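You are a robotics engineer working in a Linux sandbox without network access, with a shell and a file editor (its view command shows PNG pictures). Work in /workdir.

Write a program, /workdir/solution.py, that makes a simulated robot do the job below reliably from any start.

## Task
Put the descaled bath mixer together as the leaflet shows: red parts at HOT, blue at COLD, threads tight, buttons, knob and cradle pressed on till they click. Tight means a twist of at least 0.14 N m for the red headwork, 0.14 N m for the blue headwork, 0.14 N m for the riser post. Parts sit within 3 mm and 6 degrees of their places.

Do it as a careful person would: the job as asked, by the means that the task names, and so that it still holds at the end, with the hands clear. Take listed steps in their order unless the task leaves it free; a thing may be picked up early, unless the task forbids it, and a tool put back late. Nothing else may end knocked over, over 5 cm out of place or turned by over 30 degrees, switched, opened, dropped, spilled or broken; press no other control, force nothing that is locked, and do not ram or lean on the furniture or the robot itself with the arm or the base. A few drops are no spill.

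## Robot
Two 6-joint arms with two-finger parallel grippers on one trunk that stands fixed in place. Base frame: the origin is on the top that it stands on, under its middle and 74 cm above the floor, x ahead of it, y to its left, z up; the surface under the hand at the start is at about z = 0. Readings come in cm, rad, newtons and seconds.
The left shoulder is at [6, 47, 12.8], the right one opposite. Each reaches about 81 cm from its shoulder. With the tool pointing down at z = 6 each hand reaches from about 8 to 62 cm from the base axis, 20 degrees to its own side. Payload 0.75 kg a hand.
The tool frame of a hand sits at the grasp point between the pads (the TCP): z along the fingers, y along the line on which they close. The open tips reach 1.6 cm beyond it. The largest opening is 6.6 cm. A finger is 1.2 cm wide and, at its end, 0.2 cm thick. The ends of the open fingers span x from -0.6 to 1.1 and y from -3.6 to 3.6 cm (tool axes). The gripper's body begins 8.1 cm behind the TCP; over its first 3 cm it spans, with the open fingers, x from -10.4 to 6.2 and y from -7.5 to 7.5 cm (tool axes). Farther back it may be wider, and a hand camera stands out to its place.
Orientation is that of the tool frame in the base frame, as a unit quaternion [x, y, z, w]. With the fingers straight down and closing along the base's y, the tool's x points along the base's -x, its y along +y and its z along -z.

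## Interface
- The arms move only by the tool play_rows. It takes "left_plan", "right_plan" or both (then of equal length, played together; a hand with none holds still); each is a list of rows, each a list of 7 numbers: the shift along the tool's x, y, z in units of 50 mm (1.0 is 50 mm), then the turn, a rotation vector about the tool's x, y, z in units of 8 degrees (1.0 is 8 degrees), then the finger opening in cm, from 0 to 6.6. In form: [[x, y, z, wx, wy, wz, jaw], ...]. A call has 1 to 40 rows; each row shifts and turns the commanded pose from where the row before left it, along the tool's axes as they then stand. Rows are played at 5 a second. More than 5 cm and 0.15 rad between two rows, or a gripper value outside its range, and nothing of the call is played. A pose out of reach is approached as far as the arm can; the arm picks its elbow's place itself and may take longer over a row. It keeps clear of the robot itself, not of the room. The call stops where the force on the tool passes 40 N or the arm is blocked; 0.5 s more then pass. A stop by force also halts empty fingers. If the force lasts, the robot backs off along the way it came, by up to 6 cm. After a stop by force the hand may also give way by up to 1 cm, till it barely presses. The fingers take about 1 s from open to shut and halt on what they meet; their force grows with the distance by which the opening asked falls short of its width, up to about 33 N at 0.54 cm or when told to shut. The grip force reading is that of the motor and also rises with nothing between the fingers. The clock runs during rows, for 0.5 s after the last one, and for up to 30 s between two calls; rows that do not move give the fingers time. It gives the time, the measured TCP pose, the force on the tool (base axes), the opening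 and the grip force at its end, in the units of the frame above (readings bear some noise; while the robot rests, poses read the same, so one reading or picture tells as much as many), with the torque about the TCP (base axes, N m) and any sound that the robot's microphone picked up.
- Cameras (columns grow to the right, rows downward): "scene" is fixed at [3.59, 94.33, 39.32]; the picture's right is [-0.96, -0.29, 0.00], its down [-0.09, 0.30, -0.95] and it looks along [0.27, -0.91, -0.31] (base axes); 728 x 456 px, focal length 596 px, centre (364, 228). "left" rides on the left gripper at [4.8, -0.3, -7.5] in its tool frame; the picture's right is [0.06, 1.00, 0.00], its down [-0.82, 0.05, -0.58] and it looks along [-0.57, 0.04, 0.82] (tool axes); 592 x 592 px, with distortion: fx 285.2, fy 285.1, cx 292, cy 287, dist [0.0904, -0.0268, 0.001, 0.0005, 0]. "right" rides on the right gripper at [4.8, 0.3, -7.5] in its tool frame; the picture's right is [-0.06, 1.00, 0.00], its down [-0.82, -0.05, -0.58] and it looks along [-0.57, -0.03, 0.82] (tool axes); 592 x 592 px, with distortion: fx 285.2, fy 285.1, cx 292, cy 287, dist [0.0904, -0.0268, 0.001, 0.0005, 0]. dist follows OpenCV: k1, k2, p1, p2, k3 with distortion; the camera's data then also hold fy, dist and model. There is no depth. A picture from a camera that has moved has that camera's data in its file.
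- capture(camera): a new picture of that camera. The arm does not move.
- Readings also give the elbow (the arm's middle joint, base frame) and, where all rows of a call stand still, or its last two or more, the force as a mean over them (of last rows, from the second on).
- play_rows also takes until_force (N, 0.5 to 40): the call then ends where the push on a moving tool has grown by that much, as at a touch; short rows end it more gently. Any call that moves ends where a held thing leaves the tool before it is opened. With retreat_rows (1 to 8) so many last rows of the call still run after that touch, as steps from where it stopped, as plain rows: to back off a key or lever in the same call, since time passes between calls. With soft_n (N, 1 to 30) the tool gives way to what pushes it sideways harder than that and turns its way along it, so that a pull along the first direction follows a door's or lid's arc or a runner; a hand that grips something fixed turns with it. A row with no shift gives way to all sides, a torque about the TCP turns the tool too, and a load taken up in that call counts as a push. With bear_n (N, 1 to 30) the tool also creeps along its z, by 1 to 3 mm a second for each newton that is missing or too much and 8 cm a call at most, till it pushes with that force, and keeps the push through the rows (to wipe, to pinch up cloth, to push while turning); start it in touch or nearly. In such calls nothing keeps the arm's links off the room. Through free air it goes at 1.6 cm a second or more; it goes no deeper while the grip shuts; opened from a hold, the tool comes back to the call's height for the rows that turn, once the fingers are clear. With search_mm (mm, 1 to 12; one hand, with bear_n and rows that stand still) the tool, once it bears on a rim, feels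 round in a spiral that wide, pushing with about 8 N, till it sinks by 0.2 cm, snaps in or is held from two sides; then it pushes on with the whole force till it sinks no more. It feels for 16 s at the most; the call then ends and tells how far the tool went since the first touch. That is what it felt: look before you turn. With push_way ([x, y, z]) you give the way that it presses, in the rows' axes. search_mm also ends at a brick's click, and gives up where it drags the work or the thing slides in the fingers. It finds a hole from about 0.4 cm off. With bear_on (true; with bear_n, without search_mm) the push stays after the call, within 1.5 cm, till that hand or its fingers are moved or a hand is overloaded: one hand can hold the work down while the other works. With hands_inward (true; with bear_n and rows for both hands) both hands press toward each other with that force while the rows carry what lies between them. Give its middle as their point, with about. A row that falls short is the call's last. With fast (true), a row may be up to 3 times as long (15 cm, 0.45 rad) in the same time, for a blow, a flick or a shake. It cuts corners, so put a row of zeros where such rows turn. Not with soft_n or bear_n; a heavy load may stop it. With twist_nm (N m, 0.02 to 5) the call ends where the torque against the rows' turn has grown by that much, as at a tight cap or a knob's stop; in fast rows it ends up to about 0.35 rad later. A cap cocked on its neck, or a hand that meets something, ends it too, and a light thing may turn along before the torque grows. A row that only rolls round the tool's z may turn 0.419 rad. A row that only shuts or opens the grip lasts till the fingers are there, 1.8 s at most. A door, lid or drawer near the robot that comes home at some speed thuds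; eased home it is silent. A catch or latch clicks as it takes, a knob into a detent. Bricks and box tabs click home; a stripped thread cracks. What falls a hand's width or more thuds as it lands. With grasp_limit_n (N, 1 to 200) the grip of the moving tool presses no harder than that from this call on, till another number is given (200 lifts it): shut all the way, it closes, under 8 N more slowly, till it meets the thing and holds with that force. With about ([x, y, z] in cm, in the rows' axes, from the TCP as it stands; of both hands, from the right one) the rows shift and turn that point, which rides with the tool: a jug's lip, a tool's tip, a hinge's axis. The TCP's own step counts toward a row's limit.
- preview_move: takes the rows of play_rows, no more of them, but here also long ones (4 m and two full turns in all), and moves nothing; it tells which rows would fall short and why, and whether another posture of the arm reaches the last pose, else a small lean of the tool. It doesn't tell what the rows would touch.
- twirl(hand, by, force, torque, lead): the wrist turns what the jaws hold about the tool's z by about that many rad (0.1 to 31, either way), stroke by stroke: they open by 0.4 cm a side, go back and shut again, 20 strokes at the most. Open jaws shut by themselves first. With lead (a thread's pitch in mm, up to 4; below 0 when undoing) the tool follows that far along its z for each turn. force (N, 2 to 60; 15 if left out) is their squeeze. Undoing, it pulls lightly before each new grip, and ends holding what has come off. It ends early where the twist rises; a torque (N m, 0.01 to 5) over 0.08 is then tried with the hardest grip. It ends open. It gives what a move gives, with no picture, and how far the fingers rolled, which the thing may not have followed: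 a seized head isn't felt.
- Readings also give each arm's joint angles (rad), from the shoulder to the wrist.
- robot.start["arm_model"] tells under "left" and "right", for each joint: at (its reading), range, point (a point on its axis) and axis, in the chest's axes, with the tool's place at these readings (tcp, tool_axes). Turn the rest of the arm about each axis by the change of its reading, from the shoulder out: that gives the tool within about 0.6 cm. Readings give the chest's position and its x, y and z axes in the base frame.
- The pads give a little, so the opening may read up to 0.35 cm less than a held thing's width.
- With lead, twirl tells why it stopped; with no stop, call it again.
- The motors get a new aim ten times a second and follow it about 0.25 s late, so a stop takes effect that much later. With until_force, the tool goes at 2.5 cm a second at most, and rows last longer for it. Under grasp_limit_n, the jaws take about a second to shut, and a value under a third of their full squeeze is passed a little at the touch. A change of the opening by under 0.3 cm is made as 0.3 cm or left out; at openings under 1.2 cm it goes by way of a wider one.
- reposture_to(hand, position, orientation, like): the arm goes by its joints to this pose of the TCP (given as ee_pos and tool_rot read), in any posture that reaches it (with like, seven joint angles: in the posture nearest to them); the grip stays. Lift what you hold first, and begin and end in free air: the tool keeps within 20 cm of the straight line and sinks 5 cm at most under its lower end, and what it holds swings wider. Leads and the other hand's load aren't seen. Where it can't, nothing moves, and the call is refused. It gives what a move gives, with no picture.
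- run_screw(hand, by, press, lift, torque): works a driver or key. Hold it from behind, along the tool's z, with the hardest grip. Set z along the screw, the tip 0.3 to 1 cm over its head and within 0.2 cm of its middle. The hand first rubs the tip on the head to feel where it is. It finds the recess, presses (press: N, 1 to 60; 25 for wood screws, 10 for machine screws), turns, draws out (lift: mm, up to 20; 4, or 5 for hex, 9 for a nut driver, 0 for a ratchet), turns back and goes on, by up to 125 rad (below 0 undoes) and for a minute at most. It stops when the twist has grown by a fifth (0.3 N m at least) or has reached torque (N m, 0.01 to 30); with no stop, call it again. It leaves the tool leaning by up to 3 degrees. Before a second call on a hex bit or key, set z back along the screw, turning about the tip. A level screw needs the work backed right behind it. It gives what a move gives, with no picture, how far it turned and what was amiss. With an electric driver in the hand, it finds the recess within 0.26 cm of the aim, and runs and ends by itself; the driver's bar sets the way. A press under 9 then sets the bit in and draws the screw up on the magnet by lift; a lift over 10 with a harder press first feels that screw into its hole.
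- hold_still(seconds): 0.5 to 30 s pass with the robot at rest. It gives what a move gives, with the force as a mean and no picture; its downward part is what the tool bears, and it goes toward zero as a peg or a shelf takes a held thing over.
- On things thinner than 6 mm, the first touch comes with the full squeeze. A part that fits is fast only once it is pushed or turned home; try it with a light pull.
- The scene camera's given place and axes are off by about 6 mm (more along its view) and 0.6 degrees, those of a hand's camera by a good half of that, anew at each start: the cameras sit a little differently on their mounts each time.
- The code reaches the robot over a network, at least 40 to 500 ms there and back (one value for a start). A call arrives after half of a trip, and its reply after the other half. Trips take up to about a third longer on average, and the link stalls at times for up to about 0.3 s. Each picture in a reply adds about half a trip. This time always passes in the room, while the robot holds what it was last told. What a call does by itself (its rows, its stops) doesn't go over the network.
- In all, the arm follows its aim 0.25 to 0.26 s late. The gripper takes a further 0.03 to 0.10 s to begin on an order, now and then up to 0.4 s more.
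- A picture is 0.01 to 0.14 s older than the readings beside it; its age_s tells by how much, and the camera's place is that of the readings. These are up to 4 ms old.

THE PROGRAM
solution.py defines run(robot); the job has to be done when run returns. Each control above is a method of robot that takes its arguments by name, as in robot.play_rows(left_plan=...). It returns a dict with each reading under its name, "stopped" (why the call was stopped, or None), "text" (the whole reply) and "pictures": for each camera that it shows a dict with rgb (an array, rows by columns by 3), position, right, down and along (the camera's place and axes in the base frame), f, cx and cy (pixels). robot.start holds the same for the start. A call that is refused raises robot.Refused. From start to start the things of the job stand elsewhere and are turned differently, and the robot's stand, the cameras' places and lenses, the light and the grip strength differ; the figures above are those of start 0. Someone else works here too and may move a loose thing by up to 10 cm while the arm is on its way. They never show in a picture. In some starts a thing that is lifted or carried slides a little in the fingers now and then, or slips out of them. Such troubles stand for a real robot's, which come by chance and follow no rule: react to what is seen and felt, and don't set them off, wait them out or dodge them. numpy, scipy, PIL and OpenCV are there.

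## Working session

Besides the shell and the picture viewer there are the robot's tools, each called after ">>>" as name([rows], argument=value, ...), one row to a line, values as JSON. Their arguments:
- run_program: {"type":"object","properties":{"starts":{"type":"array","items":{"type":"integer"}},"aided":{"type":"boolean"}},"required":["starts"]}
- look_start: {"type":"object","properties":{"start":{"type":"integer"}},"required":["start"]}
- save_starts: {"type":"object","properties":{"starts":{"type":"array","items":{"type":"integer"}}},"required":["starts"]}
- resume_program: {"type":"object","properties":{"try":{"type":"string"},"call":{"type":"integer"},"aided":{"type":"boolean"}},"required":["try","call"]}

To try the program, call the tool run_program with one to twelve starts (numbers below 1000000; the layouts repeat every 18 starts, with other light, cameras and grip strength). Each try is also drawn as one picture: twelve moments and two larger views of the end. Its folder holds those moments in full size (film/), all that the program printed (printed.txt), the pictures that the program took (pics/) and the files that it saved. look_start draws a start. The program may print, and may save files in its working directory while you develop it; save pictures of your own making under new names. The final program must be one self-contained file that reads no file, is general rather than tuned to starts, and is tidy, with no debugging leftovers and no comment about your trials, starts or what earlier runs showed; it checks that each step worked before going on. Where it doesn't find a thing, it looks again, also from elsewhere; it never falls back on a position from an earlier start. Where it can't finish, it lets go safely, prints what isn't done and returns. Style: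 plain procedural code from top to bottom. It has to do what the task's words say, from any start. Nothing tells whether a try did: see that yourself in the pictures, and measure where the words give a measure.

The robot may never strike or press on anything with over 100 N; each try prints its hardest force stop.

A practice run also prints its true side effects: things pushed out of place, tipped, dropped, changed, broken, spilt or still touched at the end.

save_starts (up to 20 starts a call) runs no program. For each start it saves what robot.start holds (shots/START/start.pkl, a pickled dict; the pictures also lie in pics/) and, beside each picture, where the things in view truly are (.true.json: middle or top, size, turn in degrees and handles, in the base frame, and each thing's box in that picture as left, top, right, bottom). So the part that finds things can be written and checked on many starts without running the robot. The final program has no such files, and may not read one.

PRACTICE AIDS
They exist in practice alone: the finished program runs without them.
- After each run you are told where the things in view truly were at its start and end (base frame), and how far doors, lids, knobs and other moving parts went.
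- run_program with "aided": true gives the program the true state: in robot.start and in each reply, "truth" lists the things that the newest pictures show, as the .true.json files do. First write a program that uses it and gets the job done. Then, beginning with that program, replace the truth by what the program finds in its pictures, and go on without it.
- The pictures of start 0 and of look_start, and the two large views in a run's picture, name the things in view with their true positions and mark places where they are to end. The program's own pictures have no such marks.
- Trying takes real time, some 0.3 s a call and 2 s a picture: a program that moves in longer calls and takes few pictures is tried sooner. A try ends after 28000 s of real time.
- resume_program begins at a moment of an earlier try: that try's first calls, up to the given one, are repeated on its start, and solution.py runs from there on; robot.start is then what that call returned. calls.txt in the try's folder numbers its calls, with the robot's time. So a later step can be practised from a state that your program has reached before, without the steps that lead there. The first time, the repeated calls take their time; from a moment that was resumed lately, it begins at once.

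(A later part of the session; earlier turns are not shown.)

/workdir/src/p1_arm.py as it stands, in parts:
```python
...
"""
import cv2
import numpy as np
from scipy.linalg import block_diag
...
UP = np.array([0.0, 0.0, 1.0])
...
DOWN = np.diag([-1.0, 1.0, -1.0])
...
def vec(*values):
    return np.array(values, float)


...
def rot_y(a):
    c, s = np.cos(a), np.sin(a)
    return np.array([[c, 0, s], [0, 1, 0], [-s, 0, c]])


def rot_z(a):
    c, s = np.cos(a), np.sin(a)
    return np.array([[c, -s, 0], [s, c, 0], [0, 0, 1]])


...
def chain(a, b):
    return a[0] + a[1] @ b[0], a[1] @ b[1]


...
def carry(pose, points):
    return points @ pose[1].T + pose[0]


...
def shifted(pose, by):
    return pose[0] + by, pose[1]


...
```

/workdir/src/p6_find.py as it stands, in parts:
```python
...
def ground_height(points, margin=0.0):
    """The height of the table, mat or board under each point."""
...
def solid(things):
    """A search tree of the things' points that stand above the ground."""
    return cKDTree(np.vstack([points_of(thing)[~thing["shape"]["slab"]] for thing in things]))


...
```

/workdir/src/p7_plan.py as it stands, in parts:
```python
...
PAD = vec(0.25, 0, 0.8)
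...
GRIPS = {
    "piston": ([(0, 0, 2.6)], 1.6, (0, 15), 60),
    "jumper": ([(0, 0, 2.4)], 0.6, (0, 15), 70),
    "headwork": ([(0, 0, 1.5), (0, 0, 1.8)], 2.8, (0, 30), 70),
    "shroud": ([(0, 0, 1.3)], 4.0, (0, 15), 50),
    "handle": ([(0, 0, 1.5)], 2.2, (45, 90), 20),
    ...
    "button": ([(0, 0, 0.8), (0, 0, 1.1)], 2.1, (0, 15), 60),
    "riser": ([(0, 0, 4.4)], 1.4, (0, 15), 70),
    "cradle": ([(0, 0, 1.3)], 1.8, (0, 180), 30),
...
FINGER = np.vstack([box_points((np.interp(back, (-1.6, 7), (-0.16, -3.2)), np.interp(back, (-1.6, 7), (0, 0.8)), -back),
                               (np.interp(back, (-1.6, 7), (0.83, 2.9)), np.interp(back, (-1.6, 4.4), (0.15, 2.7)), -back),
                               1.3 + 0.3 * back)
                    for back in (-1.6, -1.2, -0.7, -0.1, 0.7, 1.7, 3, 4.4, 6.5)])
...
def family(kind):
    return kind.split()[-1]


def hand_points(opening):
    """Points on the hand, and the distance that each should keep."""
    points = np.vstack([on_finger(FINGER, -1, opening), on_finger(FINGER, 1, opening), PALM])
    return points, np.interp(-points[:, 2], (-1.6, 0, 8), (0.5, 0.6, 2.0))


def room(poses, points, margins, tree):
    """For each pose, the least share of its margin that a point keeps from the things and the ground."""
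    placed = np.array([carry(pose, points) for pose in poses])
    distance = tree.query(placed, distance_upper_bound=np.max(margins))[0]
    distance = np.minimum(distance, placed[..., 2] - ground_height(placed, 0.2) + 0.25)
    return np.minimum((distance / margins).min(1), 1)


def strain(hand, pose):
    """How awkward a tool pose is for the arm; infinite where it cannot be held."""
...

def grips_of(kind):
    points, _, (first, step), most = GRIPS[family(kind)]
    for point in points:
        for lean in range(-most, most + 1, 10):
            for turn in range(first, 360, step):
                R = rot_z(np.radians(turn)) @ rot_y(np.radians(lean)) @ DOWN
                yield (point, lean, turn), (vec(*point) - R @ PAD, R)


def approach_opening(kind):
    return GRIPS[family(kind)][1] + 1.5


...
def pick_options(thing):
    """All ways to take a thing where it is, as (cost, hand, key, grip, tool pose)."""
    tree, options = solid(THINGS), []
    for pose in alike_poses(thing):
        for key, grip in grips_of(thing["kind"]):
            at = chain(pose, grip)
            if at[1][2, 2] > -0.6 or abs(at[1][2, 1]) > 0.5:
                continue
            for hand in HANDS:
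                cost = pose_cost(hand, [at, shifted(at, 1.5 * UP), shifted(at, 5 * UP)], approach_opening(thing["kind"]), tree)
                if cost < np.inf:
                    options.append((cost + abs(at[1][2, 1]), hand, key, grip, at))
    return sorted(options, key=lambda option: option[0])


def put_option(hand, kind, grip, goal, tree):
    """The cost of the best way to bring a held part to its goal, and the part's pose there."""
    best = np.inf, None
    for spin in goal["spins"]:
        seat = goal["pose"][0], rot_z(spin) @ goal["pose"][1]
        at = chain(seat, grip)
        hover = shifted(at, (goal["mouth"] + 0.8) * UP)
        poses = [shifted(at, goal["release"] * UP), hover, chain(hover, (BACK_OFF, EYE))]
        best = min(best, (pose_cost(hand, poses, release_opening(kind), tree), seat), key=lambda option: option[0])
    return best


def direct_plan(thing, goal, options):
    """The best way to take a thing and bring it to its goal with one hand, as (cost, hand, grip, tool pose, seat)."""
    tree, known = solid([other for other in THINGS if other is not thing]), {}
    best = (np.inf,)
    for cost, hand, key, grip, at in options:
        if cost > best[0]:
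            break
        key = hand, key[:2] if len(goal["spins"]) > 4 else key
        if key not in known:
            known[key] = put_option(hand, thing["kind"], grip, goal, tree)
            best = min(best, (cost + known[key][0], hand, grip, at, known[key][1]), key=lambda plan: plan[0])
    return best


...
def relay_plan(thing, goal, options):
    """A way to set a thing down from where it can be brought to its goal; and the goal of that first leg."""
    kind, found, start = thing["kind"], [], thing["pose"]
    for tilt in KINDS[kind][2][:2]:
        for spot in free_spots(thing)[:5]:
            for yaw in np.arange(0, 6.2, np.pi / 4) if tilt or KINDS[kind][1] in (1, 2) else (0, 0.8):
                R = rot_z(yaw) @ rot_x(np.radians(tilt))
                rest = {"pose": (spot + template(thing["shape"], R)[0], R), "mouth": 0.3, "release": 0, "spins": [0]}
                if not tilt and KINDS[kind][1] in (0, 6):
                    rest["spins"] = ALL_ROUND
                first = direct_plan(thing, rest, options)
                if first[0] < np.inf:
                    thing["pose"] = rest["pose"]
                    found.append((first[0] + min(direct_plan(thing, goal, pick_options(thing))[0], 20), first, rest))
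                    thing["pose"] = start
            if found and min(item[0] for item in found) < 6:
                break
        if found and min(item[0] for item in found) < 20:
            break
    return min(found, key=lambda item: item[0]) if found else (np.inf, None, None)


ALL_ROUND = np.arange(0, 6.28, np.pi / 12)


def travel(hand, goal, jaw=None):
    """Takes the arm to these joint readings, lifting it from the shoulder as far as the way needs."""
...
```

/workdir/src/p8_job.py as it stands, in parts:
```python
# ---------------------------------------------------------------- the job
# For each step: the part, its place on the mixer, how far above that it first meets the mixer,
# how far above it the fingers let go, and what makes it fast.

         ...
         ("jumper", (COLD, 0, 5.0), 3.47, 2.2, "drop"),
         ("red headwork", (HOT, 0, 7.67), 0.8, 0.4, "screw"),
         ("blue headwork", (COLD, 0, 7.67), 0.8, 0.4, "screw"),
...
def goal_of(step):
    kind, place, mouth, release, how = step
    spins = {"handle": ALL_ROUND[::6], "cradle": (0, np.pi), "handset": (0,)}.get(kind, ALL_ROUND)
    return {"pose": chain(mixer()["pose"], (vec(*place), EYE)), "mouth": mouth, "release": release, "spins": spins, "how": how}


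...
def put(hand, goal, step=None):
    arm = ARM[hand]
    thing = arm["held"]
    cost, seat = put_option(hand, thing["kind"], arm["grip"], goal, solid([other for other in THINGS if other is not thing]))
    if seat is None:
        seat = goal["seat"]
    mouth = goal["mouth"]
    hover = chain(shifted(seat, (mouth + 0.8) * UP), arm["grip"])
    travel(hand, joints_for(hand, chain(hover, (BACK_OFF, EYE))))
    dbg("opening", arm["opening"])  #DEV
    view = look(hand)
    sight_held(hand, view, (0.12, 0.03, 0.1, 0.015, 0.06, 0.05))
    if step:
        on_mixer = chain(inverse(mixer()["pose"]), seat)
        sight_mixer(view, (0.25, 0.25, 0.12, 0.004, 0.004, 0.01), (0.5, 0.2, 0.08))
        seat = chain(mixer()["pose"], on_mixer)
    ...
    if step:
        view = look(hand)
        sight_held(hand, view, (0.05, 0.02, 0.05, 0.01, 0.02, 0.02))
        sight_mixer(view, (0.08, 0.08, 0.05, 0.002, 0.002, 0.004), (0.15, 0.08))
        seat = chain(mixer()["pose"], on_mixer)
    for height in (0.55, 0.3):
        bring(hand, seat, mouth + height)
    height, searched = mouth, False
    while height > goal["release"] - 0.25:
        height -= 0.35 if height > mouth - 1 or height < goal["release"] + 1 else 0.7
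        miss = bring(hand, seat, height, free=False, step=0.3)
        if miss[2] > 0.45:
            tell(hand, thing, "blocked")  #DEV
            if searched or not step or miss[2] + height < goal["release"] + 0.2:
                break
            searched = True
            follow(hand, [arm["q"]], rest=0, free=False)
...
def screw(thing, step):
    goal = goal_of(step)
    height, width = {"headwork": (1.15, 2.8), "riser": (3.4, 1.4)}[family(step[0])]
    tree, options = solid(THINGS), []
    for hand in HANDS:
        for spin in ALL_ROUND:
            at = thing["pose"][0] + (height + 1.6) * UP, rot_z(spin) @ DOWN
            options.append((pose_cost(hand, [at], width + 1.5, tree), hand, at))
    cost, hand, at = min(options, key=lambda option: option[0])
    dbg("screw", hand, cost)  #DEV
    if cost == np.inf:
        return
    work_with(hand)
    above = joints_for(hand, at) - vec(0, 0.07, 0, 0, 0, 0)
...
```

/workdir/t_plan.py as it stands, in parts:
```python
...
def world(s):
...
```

```bash
cd /workdir && python3 - <<'E'
s=open('src/p7_plan.py').read()
s=s.replace("ground_height(placed, 0.2) + 0.25)","ground_height(placed, 0.2) + 0.35)")
s=s.replace('''"jumper": ([(0, 0, 2.4)], 0.6, (0, 15), 70)''','''"jumper": ([(0, 0, 1.8), (0, 0, 2.4)], 0.6, (0, 15), 80)''')
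s=s.replace('''"riser": ([(0, 0, 4.4)],''','''"riser": ([(0, 0, 4.4), (0, 0, 6.0)],''')
a=s.index('def grips_of('); b=s.index('def approach_opening')
s=s[:a]+'''def grips_of(kind):
    """Yields what tells each grip from the others, and the grip."""
    points, _, (first, step), most = GRIPS[family(kind)]
    for point, shallow, lean, turn in product(points, (0, 0.35), range(-most, most + 1, 10), range(first, 360, step)):
        R = rot_z(np.radians(turn)) @ rot_y(np.radians(lean)) @ DOWN
        yield (point, shallow, lean, turn), (vec(*point) - R @ (PAD + shallow * UP), R)


'''+s[b:]
s=s.replace("options.append((cost + abs(at[1][2, 1]), hand","options.append((cost + abs(at[1][2, 1]) + 3 * key[1], hand").replace("key[:2] if len","key[:3] if len")
s=s.replace('''def put_option(''','''def release_height(goal, grip):
    """How far above its seat a part has to be let go, for the fingers to stay over the mouth of a bore."""
    if goal.get("how") not in ("drop", "screw"):
        return 0.0
    tips = carry(grip, FINGER[FINGER[:, 2] > -1])[:, 2].min()
    return max(goal["mouth"] - tips + 0.4, 0.3)


def put_option(''')
s=s.replace('''shifted(at, goal["release"] * UP)''','''shifted(at, release_height(goal, grip) * UP)''').replace('''"mouth": 0.3, "release": 0,''','''"mouth": 0.3,''')
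s=s.replace('''    return best


def direct_plan''','''    return best[0] + (goal.get("how") == "drop") * release_height(goal, grip) / 2, best[1]


def direct_plan''')
open('src/p7_plan.py','w').write(s)
s=open('src/p1_arm.py').read()
s=s.replace("import cv2\n","from itertools import product\n\nimport cv2\n")
open('src/p1_arm.py','w').write(s)
s=open('src/p8_job.py').read()
import re
s=re.sub(r'(\("[a-z ]+", \([^)]*\), [\d.]+), [\d.]+, "',r'\1, "',s)
s=s.replace("kind, place, mouth, release, how = step","kind, place, mouth, how = step").replace('"release": release, ','').replace('goal["release"]','release').replace('''    mouth = goal["mouth"]
''','''    mouth, release = goal["mouth"], release_height(goal, arm["grip"])
''').replace("how far above that it first meets the mixer,\n# how far above it the fingers let go, and what makes it fast.","how far above that it first meets the mixer, and what makes it fast.")
open('src/p8_job.py','w').write(s)
s=open('t_plan.py').read().replace("step[4]","step[3]"); open('t_plan.py','w').write(s)
E
python3 t_plan.py 0 1 2 3 & python3 t_plan.py 5 7 9 11; wait
```

```text
5 19s piston 1.4 l-10 | jumper 1.7 l10 | jumper 2.3 l30 | red hw 1.4 l-70 | blue hw 1.4 l-70 | shroud 0.1 l0 | shroud 1.0 l30 | handle inf RELAY(34) 0.9 0s | handle 0.5 r0 | knob 0.1 l0 | red bt 0.1 l0 | blue bt 0.6 r-20 | riser inf RELAY(0) inf 0s | cradle 4.1 r-20 | handset 1.2 r30
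0 21s piston 1.3 l-10 | jumper 1.8 l10 | jumper 2.2 l20 | red hw inf RELAY(0) inf 0s | blue hw 1.5 l70 | shroud 0.3 l-10 | shroud 0.8 l30 | handle inf RELAY(20) 1.0 0s | handle 0.6 r0 | knob 0.1 l0 | red bt 0.1 l0 | blue bt 0.7 r-20 | riser 0.7 r20 | cradle inf RELAY(16) 1.7 1s | handset 1.5 r30
1 16s piston 1.3 l-10 | jumper 1.7 l10 | jumper 5.0 l-70 | red hw inf RELAY(0) inf 0s | blue hw 1.5 l60 | shroud 0.1 l0 | shroud 0.7 l-30 | handle inf RELAY(25) 1.0 0s | handle 1.8 r10 | knob 0.1 l0 | red bt 0.1 l0 | blue bt 1.0 l30 | riser 1.8 r60 | cradle inf RELAY(16) 1.4 1s | handset 1.2 r30
7 19s piston 2.7 l-60 | jumper 1.8 l10 | jumper 2.9 l-40 | red hw 1.5 l-70 | blue hw 1.8 l50 | shroud 0.2 l0 | shroud 1.6 l40 | handle inf RELAY(35) 1.2 0s | handle inf RELAY(0) inf 1s | knob 0.5 l10 | red bt 0.2 l0 | blue bt 0.4 r-10 | riser 1.9 r50 | cradle 4.5 r-20 | handset 1.2 r30
9 19s piston 1.3 l-10 | jumper 1.8 l10 | jumper 2.2 l20 | red hw inf RELAY(0) inf 0s | blue hw 1.5 l60 | shroud 0.1 l0 | shroud 1.0 l30 | handle inf RELAY(28) 0.9 0s | handle 0.5 r0 | knob 1.8 l40 | red bt 0.1 l0 | blue bt 1.0 l30 | riser 1.5 r70 | cradle 4.1 r-20 | handset 1.2 r30
2 25s piston 1.3 l-10 | jumper 2.5 l30 | jumper 6.4 l-70 RELAY(4) 7.6 9s | red hw 3.5 l-70 | blue hw 0.1 l0 | shroud 1.0 l30 | shroud 0.1 l0 | handle 0.5 r0 | handle 2.5 r-20 | knob 0.2 l0 | red bt 0.6 l30 | blue bt 0.1 l0 | riser 0.2 r0 | cradle 0.3 r0 | handset 0.6 r10
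11 19s piston 1.3 l-10 | jumper 1.7 l10 | jumper 2.2 l20 | red hw 1.7 l70 | blue hw 1.5 l60 | shroud 0.1 l0 | shroud 0.8 l30 | handle 3.0 r20 | handle 0.5 r0 | knob 0.1 l0 | red bt 0.1 l0 | blue bt 0.7 l30 | riser 1.6 r70 | cradle 1.4 r10 | handset 1.0 r20
3 20s piston 1.3 l-10 | jumper 2.3 l30 | jumper 1.8 l10 | red hw 1.4 l-70 | blue hw inf RELAY(0) inf 1s | shroud 1.0 l30 | shroud 0.1 l0 | handle 0.5 r0 | handle 3.3 r20 | knob 0.4 l10 | red bt 1.0 l30 | blue bt 0.1 l0 | riser 0.4 r10 | cradle 4.2 r-20 | handset 1.5 r20
```

```bash
cd /workdir && python3 - <<'E'
s=open('src/p7_plan.py').read()
import re
for k in ('piston','jumper','headwork','shroud','knob','button','riser'):
    s=re.sub(r'("%s": .*), \d+\),\n'%k,r'\1, 110),\n',s)
s=s.replace('seat = goal["pose"][0], rot_z(spin) @ goal["pose"][1]','seat = goal["pose"][0], goal["pose"][1] @ rot_z(spin)').replace('len(goal["spins"]) > 4','len(goal["spins"]) > 6')
s=s.replace('''"mouth": 0.3, "spins": [0]}
                if not tilt and KINDS[kind][1] in (0, 6):
                    rest["spins"] = ALL_ROUND
''','''"mouth": 0.3, "spins": symmetries(kind)}
''').replace('''ALL_ROUND = np.arange(0, 6.28, np.pi / 12)


''','').replace('''def hand_points(''','''def symmetries(kind):
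    return np.linspace(0, 2 * np.pi, KINDS[kind][1] or 24, endpoint=False)


def hand_points(''').replace("for yaw in np.arange(0, 6.2, np.pi / 4) if tilt or KINDS[kind][1] in (1, 2) else (0, 0.8):","repeats = 1 if tilt else KINDS[kind][1] or 8\n            for yaw in np.arange(0, 6.2 / repeats, np.pi / 4):")
open('src/p7_plan.py','w').write(s)
s=open('src/p8_job.py').read()
s=s.replace('''    spins = {"handle": ALL_ROUND[::6], "cradle": (0, np.pi), "handset": (0,)}.get(kind, ALL_ROUND)
''','''    spins = symmetries("riser" if how == "screw" else kind)
''').replace("for spin in ALL_ROUND:",'for spin in goal["spins"]:')
open('src/p8_job.py','w').write(s)
E
python3 t_plan.py 0 1 2 3 > a.txt & python3 t_plan.py 5 7 > b.txt; wait; cat a.txt b.txt | tr '|' '\n' | grep -E "RELAY|piston"
cat > t_h.py <<'E'
from t_plan import *
world(7); tree=solid(THINGS)
for t in THINGS:
    if t['kind']=='handle' and t['pose'][1][2,2]<0.98:
        print(t['pose'][0],t['pose'][1][:,2])
        for key,g in grips_of('handle'):
            at=chain(t['pose'],g)
            if key[1] or key[2] not in(-20,0,20): continue
            P,M=hand_points(3.7); W=carry(at,P); d=tree.query(W)[0]/M; e=(W[:,2]-ground_height(W,.2)+.35)/M
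            print(key[2:],at[1][2],'%.1f'%strain('right',at),'%.2f'%d.min(),P[d.argmin()],'%.2f'%e.min(),P[e.argmin()])
E
python3 t_h.py
```

```text
0 37s piston 1.3 l-10 
 red hw 6.9 l-80 RELAY(3) 5.2 15s 
 handle inf RELAY(20) 1.0 0s 
 cradle inf RELAY(16) 1.7 1s 
1 19s piston 1.3 l-10 
 red hw inf RELAY(0) inf 0s 
 handle inf RELAY(25) 1.0 0s 
 cradle inf RELAY(16) 1.5 1s 
2 23s piston 1.3 l-10 
 jumper 6.3 l-70 RELAY(15) 7.5 6s 
3 21s piston 1.3 l-10 
5 21s piston 1.4 l-10 
 handle inf RELAY(34) 0.9 0s 
7 26s piston 2.6 l-70 
 handle inf RELAY(35) 1.2 0s 
 handle inf RELAY(0) inf 1s 
 cradle inf RELAY(16) 20.1 4s 
[ 35.19 -21.1    0.67] [-0.02  0.43  0.9 ]
(-20, 45) [-0.01 -0.28 -0.96] 0.0 0.70 [1.19 1.99 0.1 ] 2.08 [0.83 2.   1.6 ]
(-20, 135) [-0.04  0.32 -0.95] 0.1 0.08 [-4.  -7.5 -8.1] 1.92 [ 0.83 -2.    1.6 ]
(-20, 225) [-0.61  0.28 -0.74] inf 0.06 [  6.2   1.  -10. ] 0.47 [ 1.62 -3.4  -1.7 ]
(-20, 315) [-0.58 -0.32 -0.75] 0.1 0.45 [-4.   7.5 -8.1] 0.43 [ 1.62  3.4  -1.7 ]
(0, 45) [ 0.32 -0.28 -0.9 ] 0.0 0.12 [-8.5  0.  -8.3] 1.30 [-1.33  3.4  -1.7 ]
(0, 135) [ 0.28  0.32 -0.9 ] 0.1 0.14 [ 3.  -7.5 -8.1] 1.23 [-1.33 -3.4  -1.7 ]
(0, 225) [-0.32  0.28 -0.9 ] inf 0.18 [ 6.2  1.  -7.3] 1.80 [ 0.83 -2.    1.6 ]
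(0, 315) [-0.28 -0.32 -0.9 ] 0.1 0.26 [-0.5  7.5 -8.1] 1.29 [ 1.62  3.4  -1.7 ]
(20, 45) [ 0.61 -0.28 -0.74] 0.1 0.05 [-4.  -1.5 -8.1] -0.33 [-11.5   2.2  -8.3]
(20, 135) [ 0.58  0.32 -0.75] 0.1 0.15 [ 3.  -7.5 -8.1] 0.30 [-1.33 -3.4  -1.7 ]
(20, 225) [ 0.01  0.28 -0.96] 0.3 0.70 [-0.69  1.99  0.1 ] 2.08 [-0.16 -2.    1.6 ]
(20, 315) [ 0.04 -0.32 -0.95] 0.1 0.26 [ 3.   7.5 -8.1] 1.91 [ 1.62  3.4  -1.7 ]
```

```bash
cd /workdir && ls && wc -l src/*.py
```

```text
__pycache__
a.txt
b.txt
base0.py
boot.py
build.py
col.pkl
crops.py
crops2.py
dev0.py
devhook.py
errm.py
find0.txt
find5.txt
fing.pkl
fr.py
gt.py
inst_button.pkl
inst_cradle.pkl
inst_handle.pkl
inst_handset.pkl
inst_headwork.pkl
inst_jumper.pkl
inst_knob.pkl
inst_mixer.pkl
inst_piston.pkl
inst_riser.pkl
inst_shroud.pkl
kin.py
kin0.py
lib.py
m_dev.py
m_fric.py
m_survey.py
mats.pkl
mont.py
pics
refine.py
runs
sfm.py
shots
solution.py
src
start0
t_c.py
t_cal.py
t_cloud.py
t_col.py
t_col2.py
t_e.py
t_find.py
t_fing.py
t_fing2.py
t_fing3.py
t_fr.py
t_grip.py
t_grp.py
t_h.py
t_leaf.py
t_mat.py
t_peg.py
t_plan.py
t_rect.py
t_t.py
t_v.py
tab.py
v
  189 src/p1_arm.py
  157 src/p2_motion.py
  217 src/p3_calib.py
  167 src/p4_shapes.py
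  163 src/p5_fit.py
  287 src/p6_find.py
  212 src/p7_plan.py
  293 src/p8_job.py
 1685 total
```

```bash
cd /workdir && cat src/p1_arm.py src/p2_motion.py
```

```text
"""Puts the bath mixer together with two arms and their hand cameras.

Lengths are in cm and angles in rad.  A pose is a pair (position, rotation matrix).
"""
from itertools import product

import cv2
import numpy as np
from scipy.linalg import block_diag
from scipy.spatial import cKDTree
from scipy.spatial.transform import Rotation

HANDS = ("left", "right")
OPEN = 6.6
UP = np.array([0.0, 0.0, 1.0])
EYE = np.eye(3)
DOWN = np.diag([-1.0, 1.0, -1.0])
ORIGIN = (np.zeros(3), EYE)
ARM = {hand: {} for hand in HANDS}
JOB = {"level": ORIGIN}


# ---------------------------------------------------------------- geometry

def vec(*values):
    return np.array(values, float)


def norm(v):
    return np.linalg.norm(v, axis=-1)


def unit(v):
    return v / np.maximum(norm(v), 1e-12)[..., None]


def rot_x(a):
    c, s = np.cos(a), np.sin(a)
    return np.array([[1, 0, 0], [0, c, -s], [0, s, c]])


def rot_y(a):
    c, s = np.cos(a), np.sin(a)
    return np.array([[c, 0, s], [0, 1, 0], [-s, 0, c]])


def rot_z(a):
    c, s = np.cos(a), np.sin(a)
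    return np.array([[c, -s, 0], [s, c, 0], [0, 0, 1]])


def rot(v):
    return cv2.Rodrigues(np.array(v, float))[0]


def rotvec(R):
    return Rotation.from_matrix(R).as_rotvec()


def swing(a, b):
    """The shortest rotation that takes direction a to direction b."""
    axis = np.cross(a, b)
    if norm(axis) < 1e-9:
        return EYE if a @ b > 0 else rot(np.pi * unit(np.cross(a, vec(0.6, 0.7, 0.4))))
    return rot(unit(axis) * np.arctan2(norm(axis), a @ b))


def angle(a, b):
    return np.arctan2(norm(np.cross(a, b)), a @ b)


def chain(a, b):
    return a[0] + a[1] @ b[0], a[1] @ b[1]


def inverse(a):
    return -a[1].T @ a[0], a[1].T


def carry(pose, points):
    return points @ pose[1].T + pose[0]


def local(pose, points):
    return (points - pose[0]) @ pose[1]


def shifted(pose, by):
    return pose[0] + by, pose[1]


def nudged(pose, step):
    return pose[0] + step[:3], rot(step[3:]) @ pose[1]


def gap(a, b):
    """The shift and the turn that lead from pose b to pose a."""
    return np.r_[a[0] - b[0], rotvec(a[1] @ b[1].T)]


def lever(r):
    """Maps a shift and a turn about some point to those about a point r away from it."""
    A = np.eye(6)
    A[:3, 3:] = np.cross(EYE, r).T
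    return A


# ---------------------------------------------------------------- the arms' kinematics

def read_arm_model(start):
    for hand in HANDS:
        model = start["arm_model"][hand]
        used = [j for j in range(7) if any(model["axis"][j])]
        frame, points, signs = ORIGIN, [], []
        for j, way in zip(used, (2, 1, 1, 2, 1, 2)):
            point, axis = vec(*model["point"][j]), unit(vec(*model["axis"][j]))
            points.append(carry(frame, point))
            signs.append(np.sign(frame[1][way] @ axis))
            back = rot(-axis * model["at"][j])
            frame = chain(frame, (point - back @ point, back))
        limits = np.array(model["range"])[used]
        ARM[hand].update(
            shoulder=vec(*start["chest position"]) + points[1], upper=(points[2] - points[1]) * vec(1, 0, 1),
            fore=norm(points[4] - points[2]), hand=norm(carry(frame, vec(*model["tcp"])) - points[4]),
            used=used, signs=vec(*signs), low=limits[:, 0], high=limits[:, 1],
            cal=np.zeros(24), play=np.zeros(6), finger_shift=np.zeros(3))


def links(hand, q):
    """The tool's pose, and each joint's axis and a point on it."""
    arm = ARM[hand]
    waist = rot_z(q[0])
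    elbow = arm["shoulder"] + waist @ rot_y(q[1]) @ arm["upper"]
    fore = waist @ rot_y(q[1] + q[2]) @ rot_z(q[3])
    wrist = elbow + arm["fore"] * fore[:, 2]
    R = fore @ rot_y(q[4]) @ rot_z(q[5])
    axes = np.array([UP, waist[:, 1], waist[:, 1], fore[:, 2], fore[:, 1], R[:, 2]])
    points = np.array([arm["shoulder"], arm["shoulder"], elbow, wrist, wrist, wrist])
    return (wrist + arm["hand"] * R[:, 2], R), axes, points


def forward(hand, q):
    return links(hand, q)[0]


def jacobian(hand, q, point=None):
    pose, axes, points = links(hand, q)
    return np.vstack([np.cross(axes, (pose[0] if point is None else point) - points).T, axes.T])


def solve(hand, pose):
    """The joint angles for a tool pose, elbow up; None when it is too far."""
    arm = ARM[hand]
    w = pose[0] - arm["hand"] * pose[1][:, 2] - arm["shoulder"]
    upper, fore = norm(arm["upper"]), arm["fore"]
    c = (w @ w - upper ** 2 - fore ** 2) / (2 * upper * fore)
    if abs(c) > 1:
        return None
    bend, crank = np.arccos(c), np.arctan2(arm["upper"][0], arm["upper"][2])
    waist = np.arctan2(w[1], w[0])
    lift = np.arctan2(np.hypot(w[0], w[1]), w[2]) - np.arctan2(fore * np.sin(bend), upper + fore * c)
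    M = (rot_z(waist) @ rot_y(lift + bend)).T @ pose[1]
    return vec(waist, lift - crank, bend + crank, np.arctan2(M[1, 2], M[0, 2]),
               np.arccos(np.clip(M[2, 2], -1, 1)), np.arctan2(M[2, 1], -M[2, 0]))


def weight_torques(hand, q):
    """Roughly what the arm's own weight loads each joint with, in N m."""
    pose, axes, points = links(hand, q)
    spots = np.array([0.3 * points[1] + 0.7 * points[2], 0.65 * points[2] + 0.35 * points[3],
                      0.15 * points[2] + 0.85 * points[3], carry(pose, vec(0, 0, -15)), carry(pose, vec(-1, 0, -10))])
    kilos = np.triu(np.ones((6, 5)), -1) * vec(0.8, 0.3, 0.4, 0.1, 0.6)
    moments = kilos @ spots - kilos.sum(1)[:, None] * points
    return 0.0981 * (moments[:, 0] * axes[:, 1] - moments[:, 1] * axes[:, 0])


def joint_error(hand, q, play):
    """How far the joints truly are from their readings: offset, sag under weight, and backlash."""
    cal = ARM[hand]["cal"]
    return cal[:6] + cal[6:12] * weight_torques(hand, q) + cal[12:18] * play


def true_tool(hand, q, play):
    return chain(JOB["level"], forward(hand, q + joint_error(hand, q, play)))


def camera_mount(hand):
    arm = ARM[hand]
    return nudged(arm["mount"], arm["cal"][18:])


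# ---------------------------------------------------------------- moving the arms
# The joints are soft and have friction: a joint only follows once its command is a band's width
# ahead of it.  "lag" is how far each command is ahead, and every move makes up for it.

STIFFNESS = vec(43, 265, 227, 10.4, 37, 10.4)


def friction(hand, q):
    """The middle and the half width of the band by which each command may lead its joint."""
    load = weight_torques(hand, q)
    return (vec(0, -2.9 * load[1], 0, 22 * load[3], 5 * load[4], 0) / 1000,
            vec(1.7, 8.5 + 1.7 * abs(load[1]), 5.5, 1.8, 3.0, 3.5) / 1000)


def take_readings(reply):
    for hand in HANDS:
        arm = ARM[hand]
        q = solve(hand, read_pose(hand, reply))
        joints = vec(*reply[hand + "_joint angles"])[arm["used"]] * arm["signs"]
        q = joints if q is None or abs(q - joints).max() > 0.02 else q
        arm["play"] = np.clip(arm["play"] + (q - arm.get("q", q)) / 0.003, -1, 1)
        arm.update(q=q, opening=reply[hand + "_opening"], force=vec(*reply[hand + "_ft_force"]),
                   torque=vec(*reply[hand + "_torque"]))
    JOB["reply"] = reply
    JOB["clicked"] = JOB.get("clicked") or "click" in reply.get("text", "")
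    extra = [l for l in reply.get("text", "").splitlines() if not l.startswith(("left_", "right_", "time", "chest"))]  #DEV
    extra and dbg("SAYS", " / ".join(extra)[:600])  #DEV


def tool(hand):
    """Where the tool truly is."""
    return true_tool(hand, ARM[hand]["q"], ARM[hand]["play"])


def joints_for(hand, pose):
    """The joint readings at which the tool truly is at this pose."""
    q = solve(hand, chain(inverse(JOB["level"]), pose))
    if q is None:
        return None
    return q - joint_error(hand, q - ARM[hand]["cal"][:6], ARM[hand]["play"])


def send(hand, aims, jaw=None, **options):
    """Plays a row for each commanded set of joint angles."""
    arm = ARM[hand]
    arm["jaw"] = arm["jaw"] if jaw is None else float(np.clip(jaw, 0, OPEN))
    last = commanded(hand)
    pose, rows = forward(hand, last), []
    for aim in aims:
        whole = gap(forward(hand, aim), pose)
        count = int(max(norm(whole[:3]) / 4.0, norm(whole[3:]) / 0.125)) + 1
        if abs(aim - last)[:5].max() < 1e-9:
            count = int(abs(aim - last)[5] / 0.3) + 1
        for k in range(1, count + 1):
            new = forward(hand, last + (aim - last) * k / count)
            step = chain(inverse(pose), new)
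            rows.append([*map(float, np.r_[step[0] / 5, np.degrees(rotvec(step[1])) / 8]), arm["jaw"]])
            pose = new
        last = aim
    for k in range(0, len(rows), 40):
        reply = JOB["robot"].play_rows(**{hand + "_plan": rows[k:k + 40]}, **options)
        take_readings(reply)
        if reply["stopped"]:
            dbg("stopped", reply["stopped"])  #DEV
            arm["lag"] = np.zeros(6)
            return False
    arm["lag"] = last - arm["q"] - friction(hand, arm["q"])[0]
    return True


def follow(hand, path, jaw=None, rest=1, free=True, least=0.0006, **options):
    """Takes the joints through a list of readings, making up for their friction."""
    arm = ARM[hand]
    at, aims = arm["q"].copy(), []
    side = np.clip(arm["lag"] / friction(hand, at)[1], -1, 1)
    moved = np.zeros(6, bool)
    for q in path:
        moves = abs(q - at) > least
        side, at, moved = np.where(moves, np.sign(q - at), side), np.where(moves, q, at), moved | moves
        middle, band = friction(hand, at)
        aims.append(at + middle + side * band)
    start = arm["q"]
    done = send(hand, aims + aims[-1:] * rest, jaw, **options)
    dbg("follow", hand, np.round(1000 * (arm["q"] - start)), np.round(1000 * (arm["q"] - at), 1), level=2)  #DEV
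    if done and free:
        went = moved & (abs(arm["q"] - start) > 0.0012) | (abs(arm["lag"]) > band) & (abs(arm["lag"]) < band + 0.02)
        arm["lag"] = np.where(went, np.where(moved, side, np.sign(arm["lag"])) * band, arm["lag"])
    return done


def joint_line(hand, start, end):
    count = 1
    while True:
        path = [start + (end - start) * k / count for k in range(count + 1)]
        poses = [forward(hand, q) for q in path]
        steps = np.array([gap(a, b) for a, b in zip(poses, poses[1:])])
        over = max(norm(steps[:, :3]).max() / 3.2, norm(steps[:, 3:]).max() / 0.11)
        if over <= 1:
            return path[1:]
        count = max(count + 1, int(count * over))


def straight_line(hand, start, end, step=1.5):
    """Joint readings along a straight line between two true poses; None where it leaves the arm's reach."""
    whole = gap(end, start)
    count = int(max(norm(whole[:3]) / step, norm(whole[3:]) / 0.08)) + 1
    path = [joints_for(hand, nudged(start, whole * k / count)) for k in range(1, count + 1)]
    return None if any(q is None for q in path) else path


def commanded(hand):
    return ARM[hand]["q"] + friction(hand, ARM[hand]["q"])[0] + ARM[hand]["lag"]


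def slide(hand, pose, step=1.0, **options):
    """Moves the tool straight to a pose; tells by how much it misses it."""
    path = straight_line(hand, tool(hand), pose, step)
    if path is not None:
        follow(hand, path, **options)
    return tool(hand)[0] - pose[0]


def push(hand, force, point):
    """Leans on what the tool touches at a point, by leading the joints as far as that force bends them."""
    q = ARM[hand]["q"]
    middle, band = friction(hand, q)
    torques = jacobian(hand, q, point + forward(hand, q)[0] - tool(hand)[0])[:3].T @ force / 100
    start, end = commanded(hand), q + middle + torques / STIFFNESS + band * np.tanh(torques / STIFFNESS / band)
    return send(hand, [start + (end - start) * min(k / 5, 1) for k in range(1, 8)])


def set_jaw(hand, opening, **options):
    send(hand, [commanded(hand)] * 2, opening, **options)


def look(hand):
    reply = JOB["robot"].capture(camera=hand)
    view = make_view(hand, reply["pictures"][hand], ARM[hand]["opening"])
    stash("view", tag="look" if THINGS else "survey", hand=hand, q=view["q"], play=view["play"], jaw=view["jaw"], grip=ARM[hand].get("grip"), held=ARM[hand]["held"] and ARM[hand]["held"]["kind"], things=[(t["kind"], t["pose"]) for t in THINGS], cal={h: ARM[h]["cal"] for h in HANDS}, level=JOB["level"])  #DEV
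    return view


def begin(robot):
    JOB["robot"] = robot
    read_arm_model(robot.start)
    take_readings(robot.start)
    for hand in HANDS:
        read_camera(hand, robot.start)
        ARM[hand].update(lag=np.zeros(6), jaw=min(OPEN, ARM[hand]["opening"]), held=None)


def camera_at(hand, place, yaw, lean=0.0, side=0.0):
    """The tool pose with the camera at a place, looking toward yaw, leaning up and sideways."""
    R = rot_z(yaw) @ rot_y(-lean) @ rot_x(side) @ DOWN
    return place - R @ ARM[hand]["mount"][0], R
```

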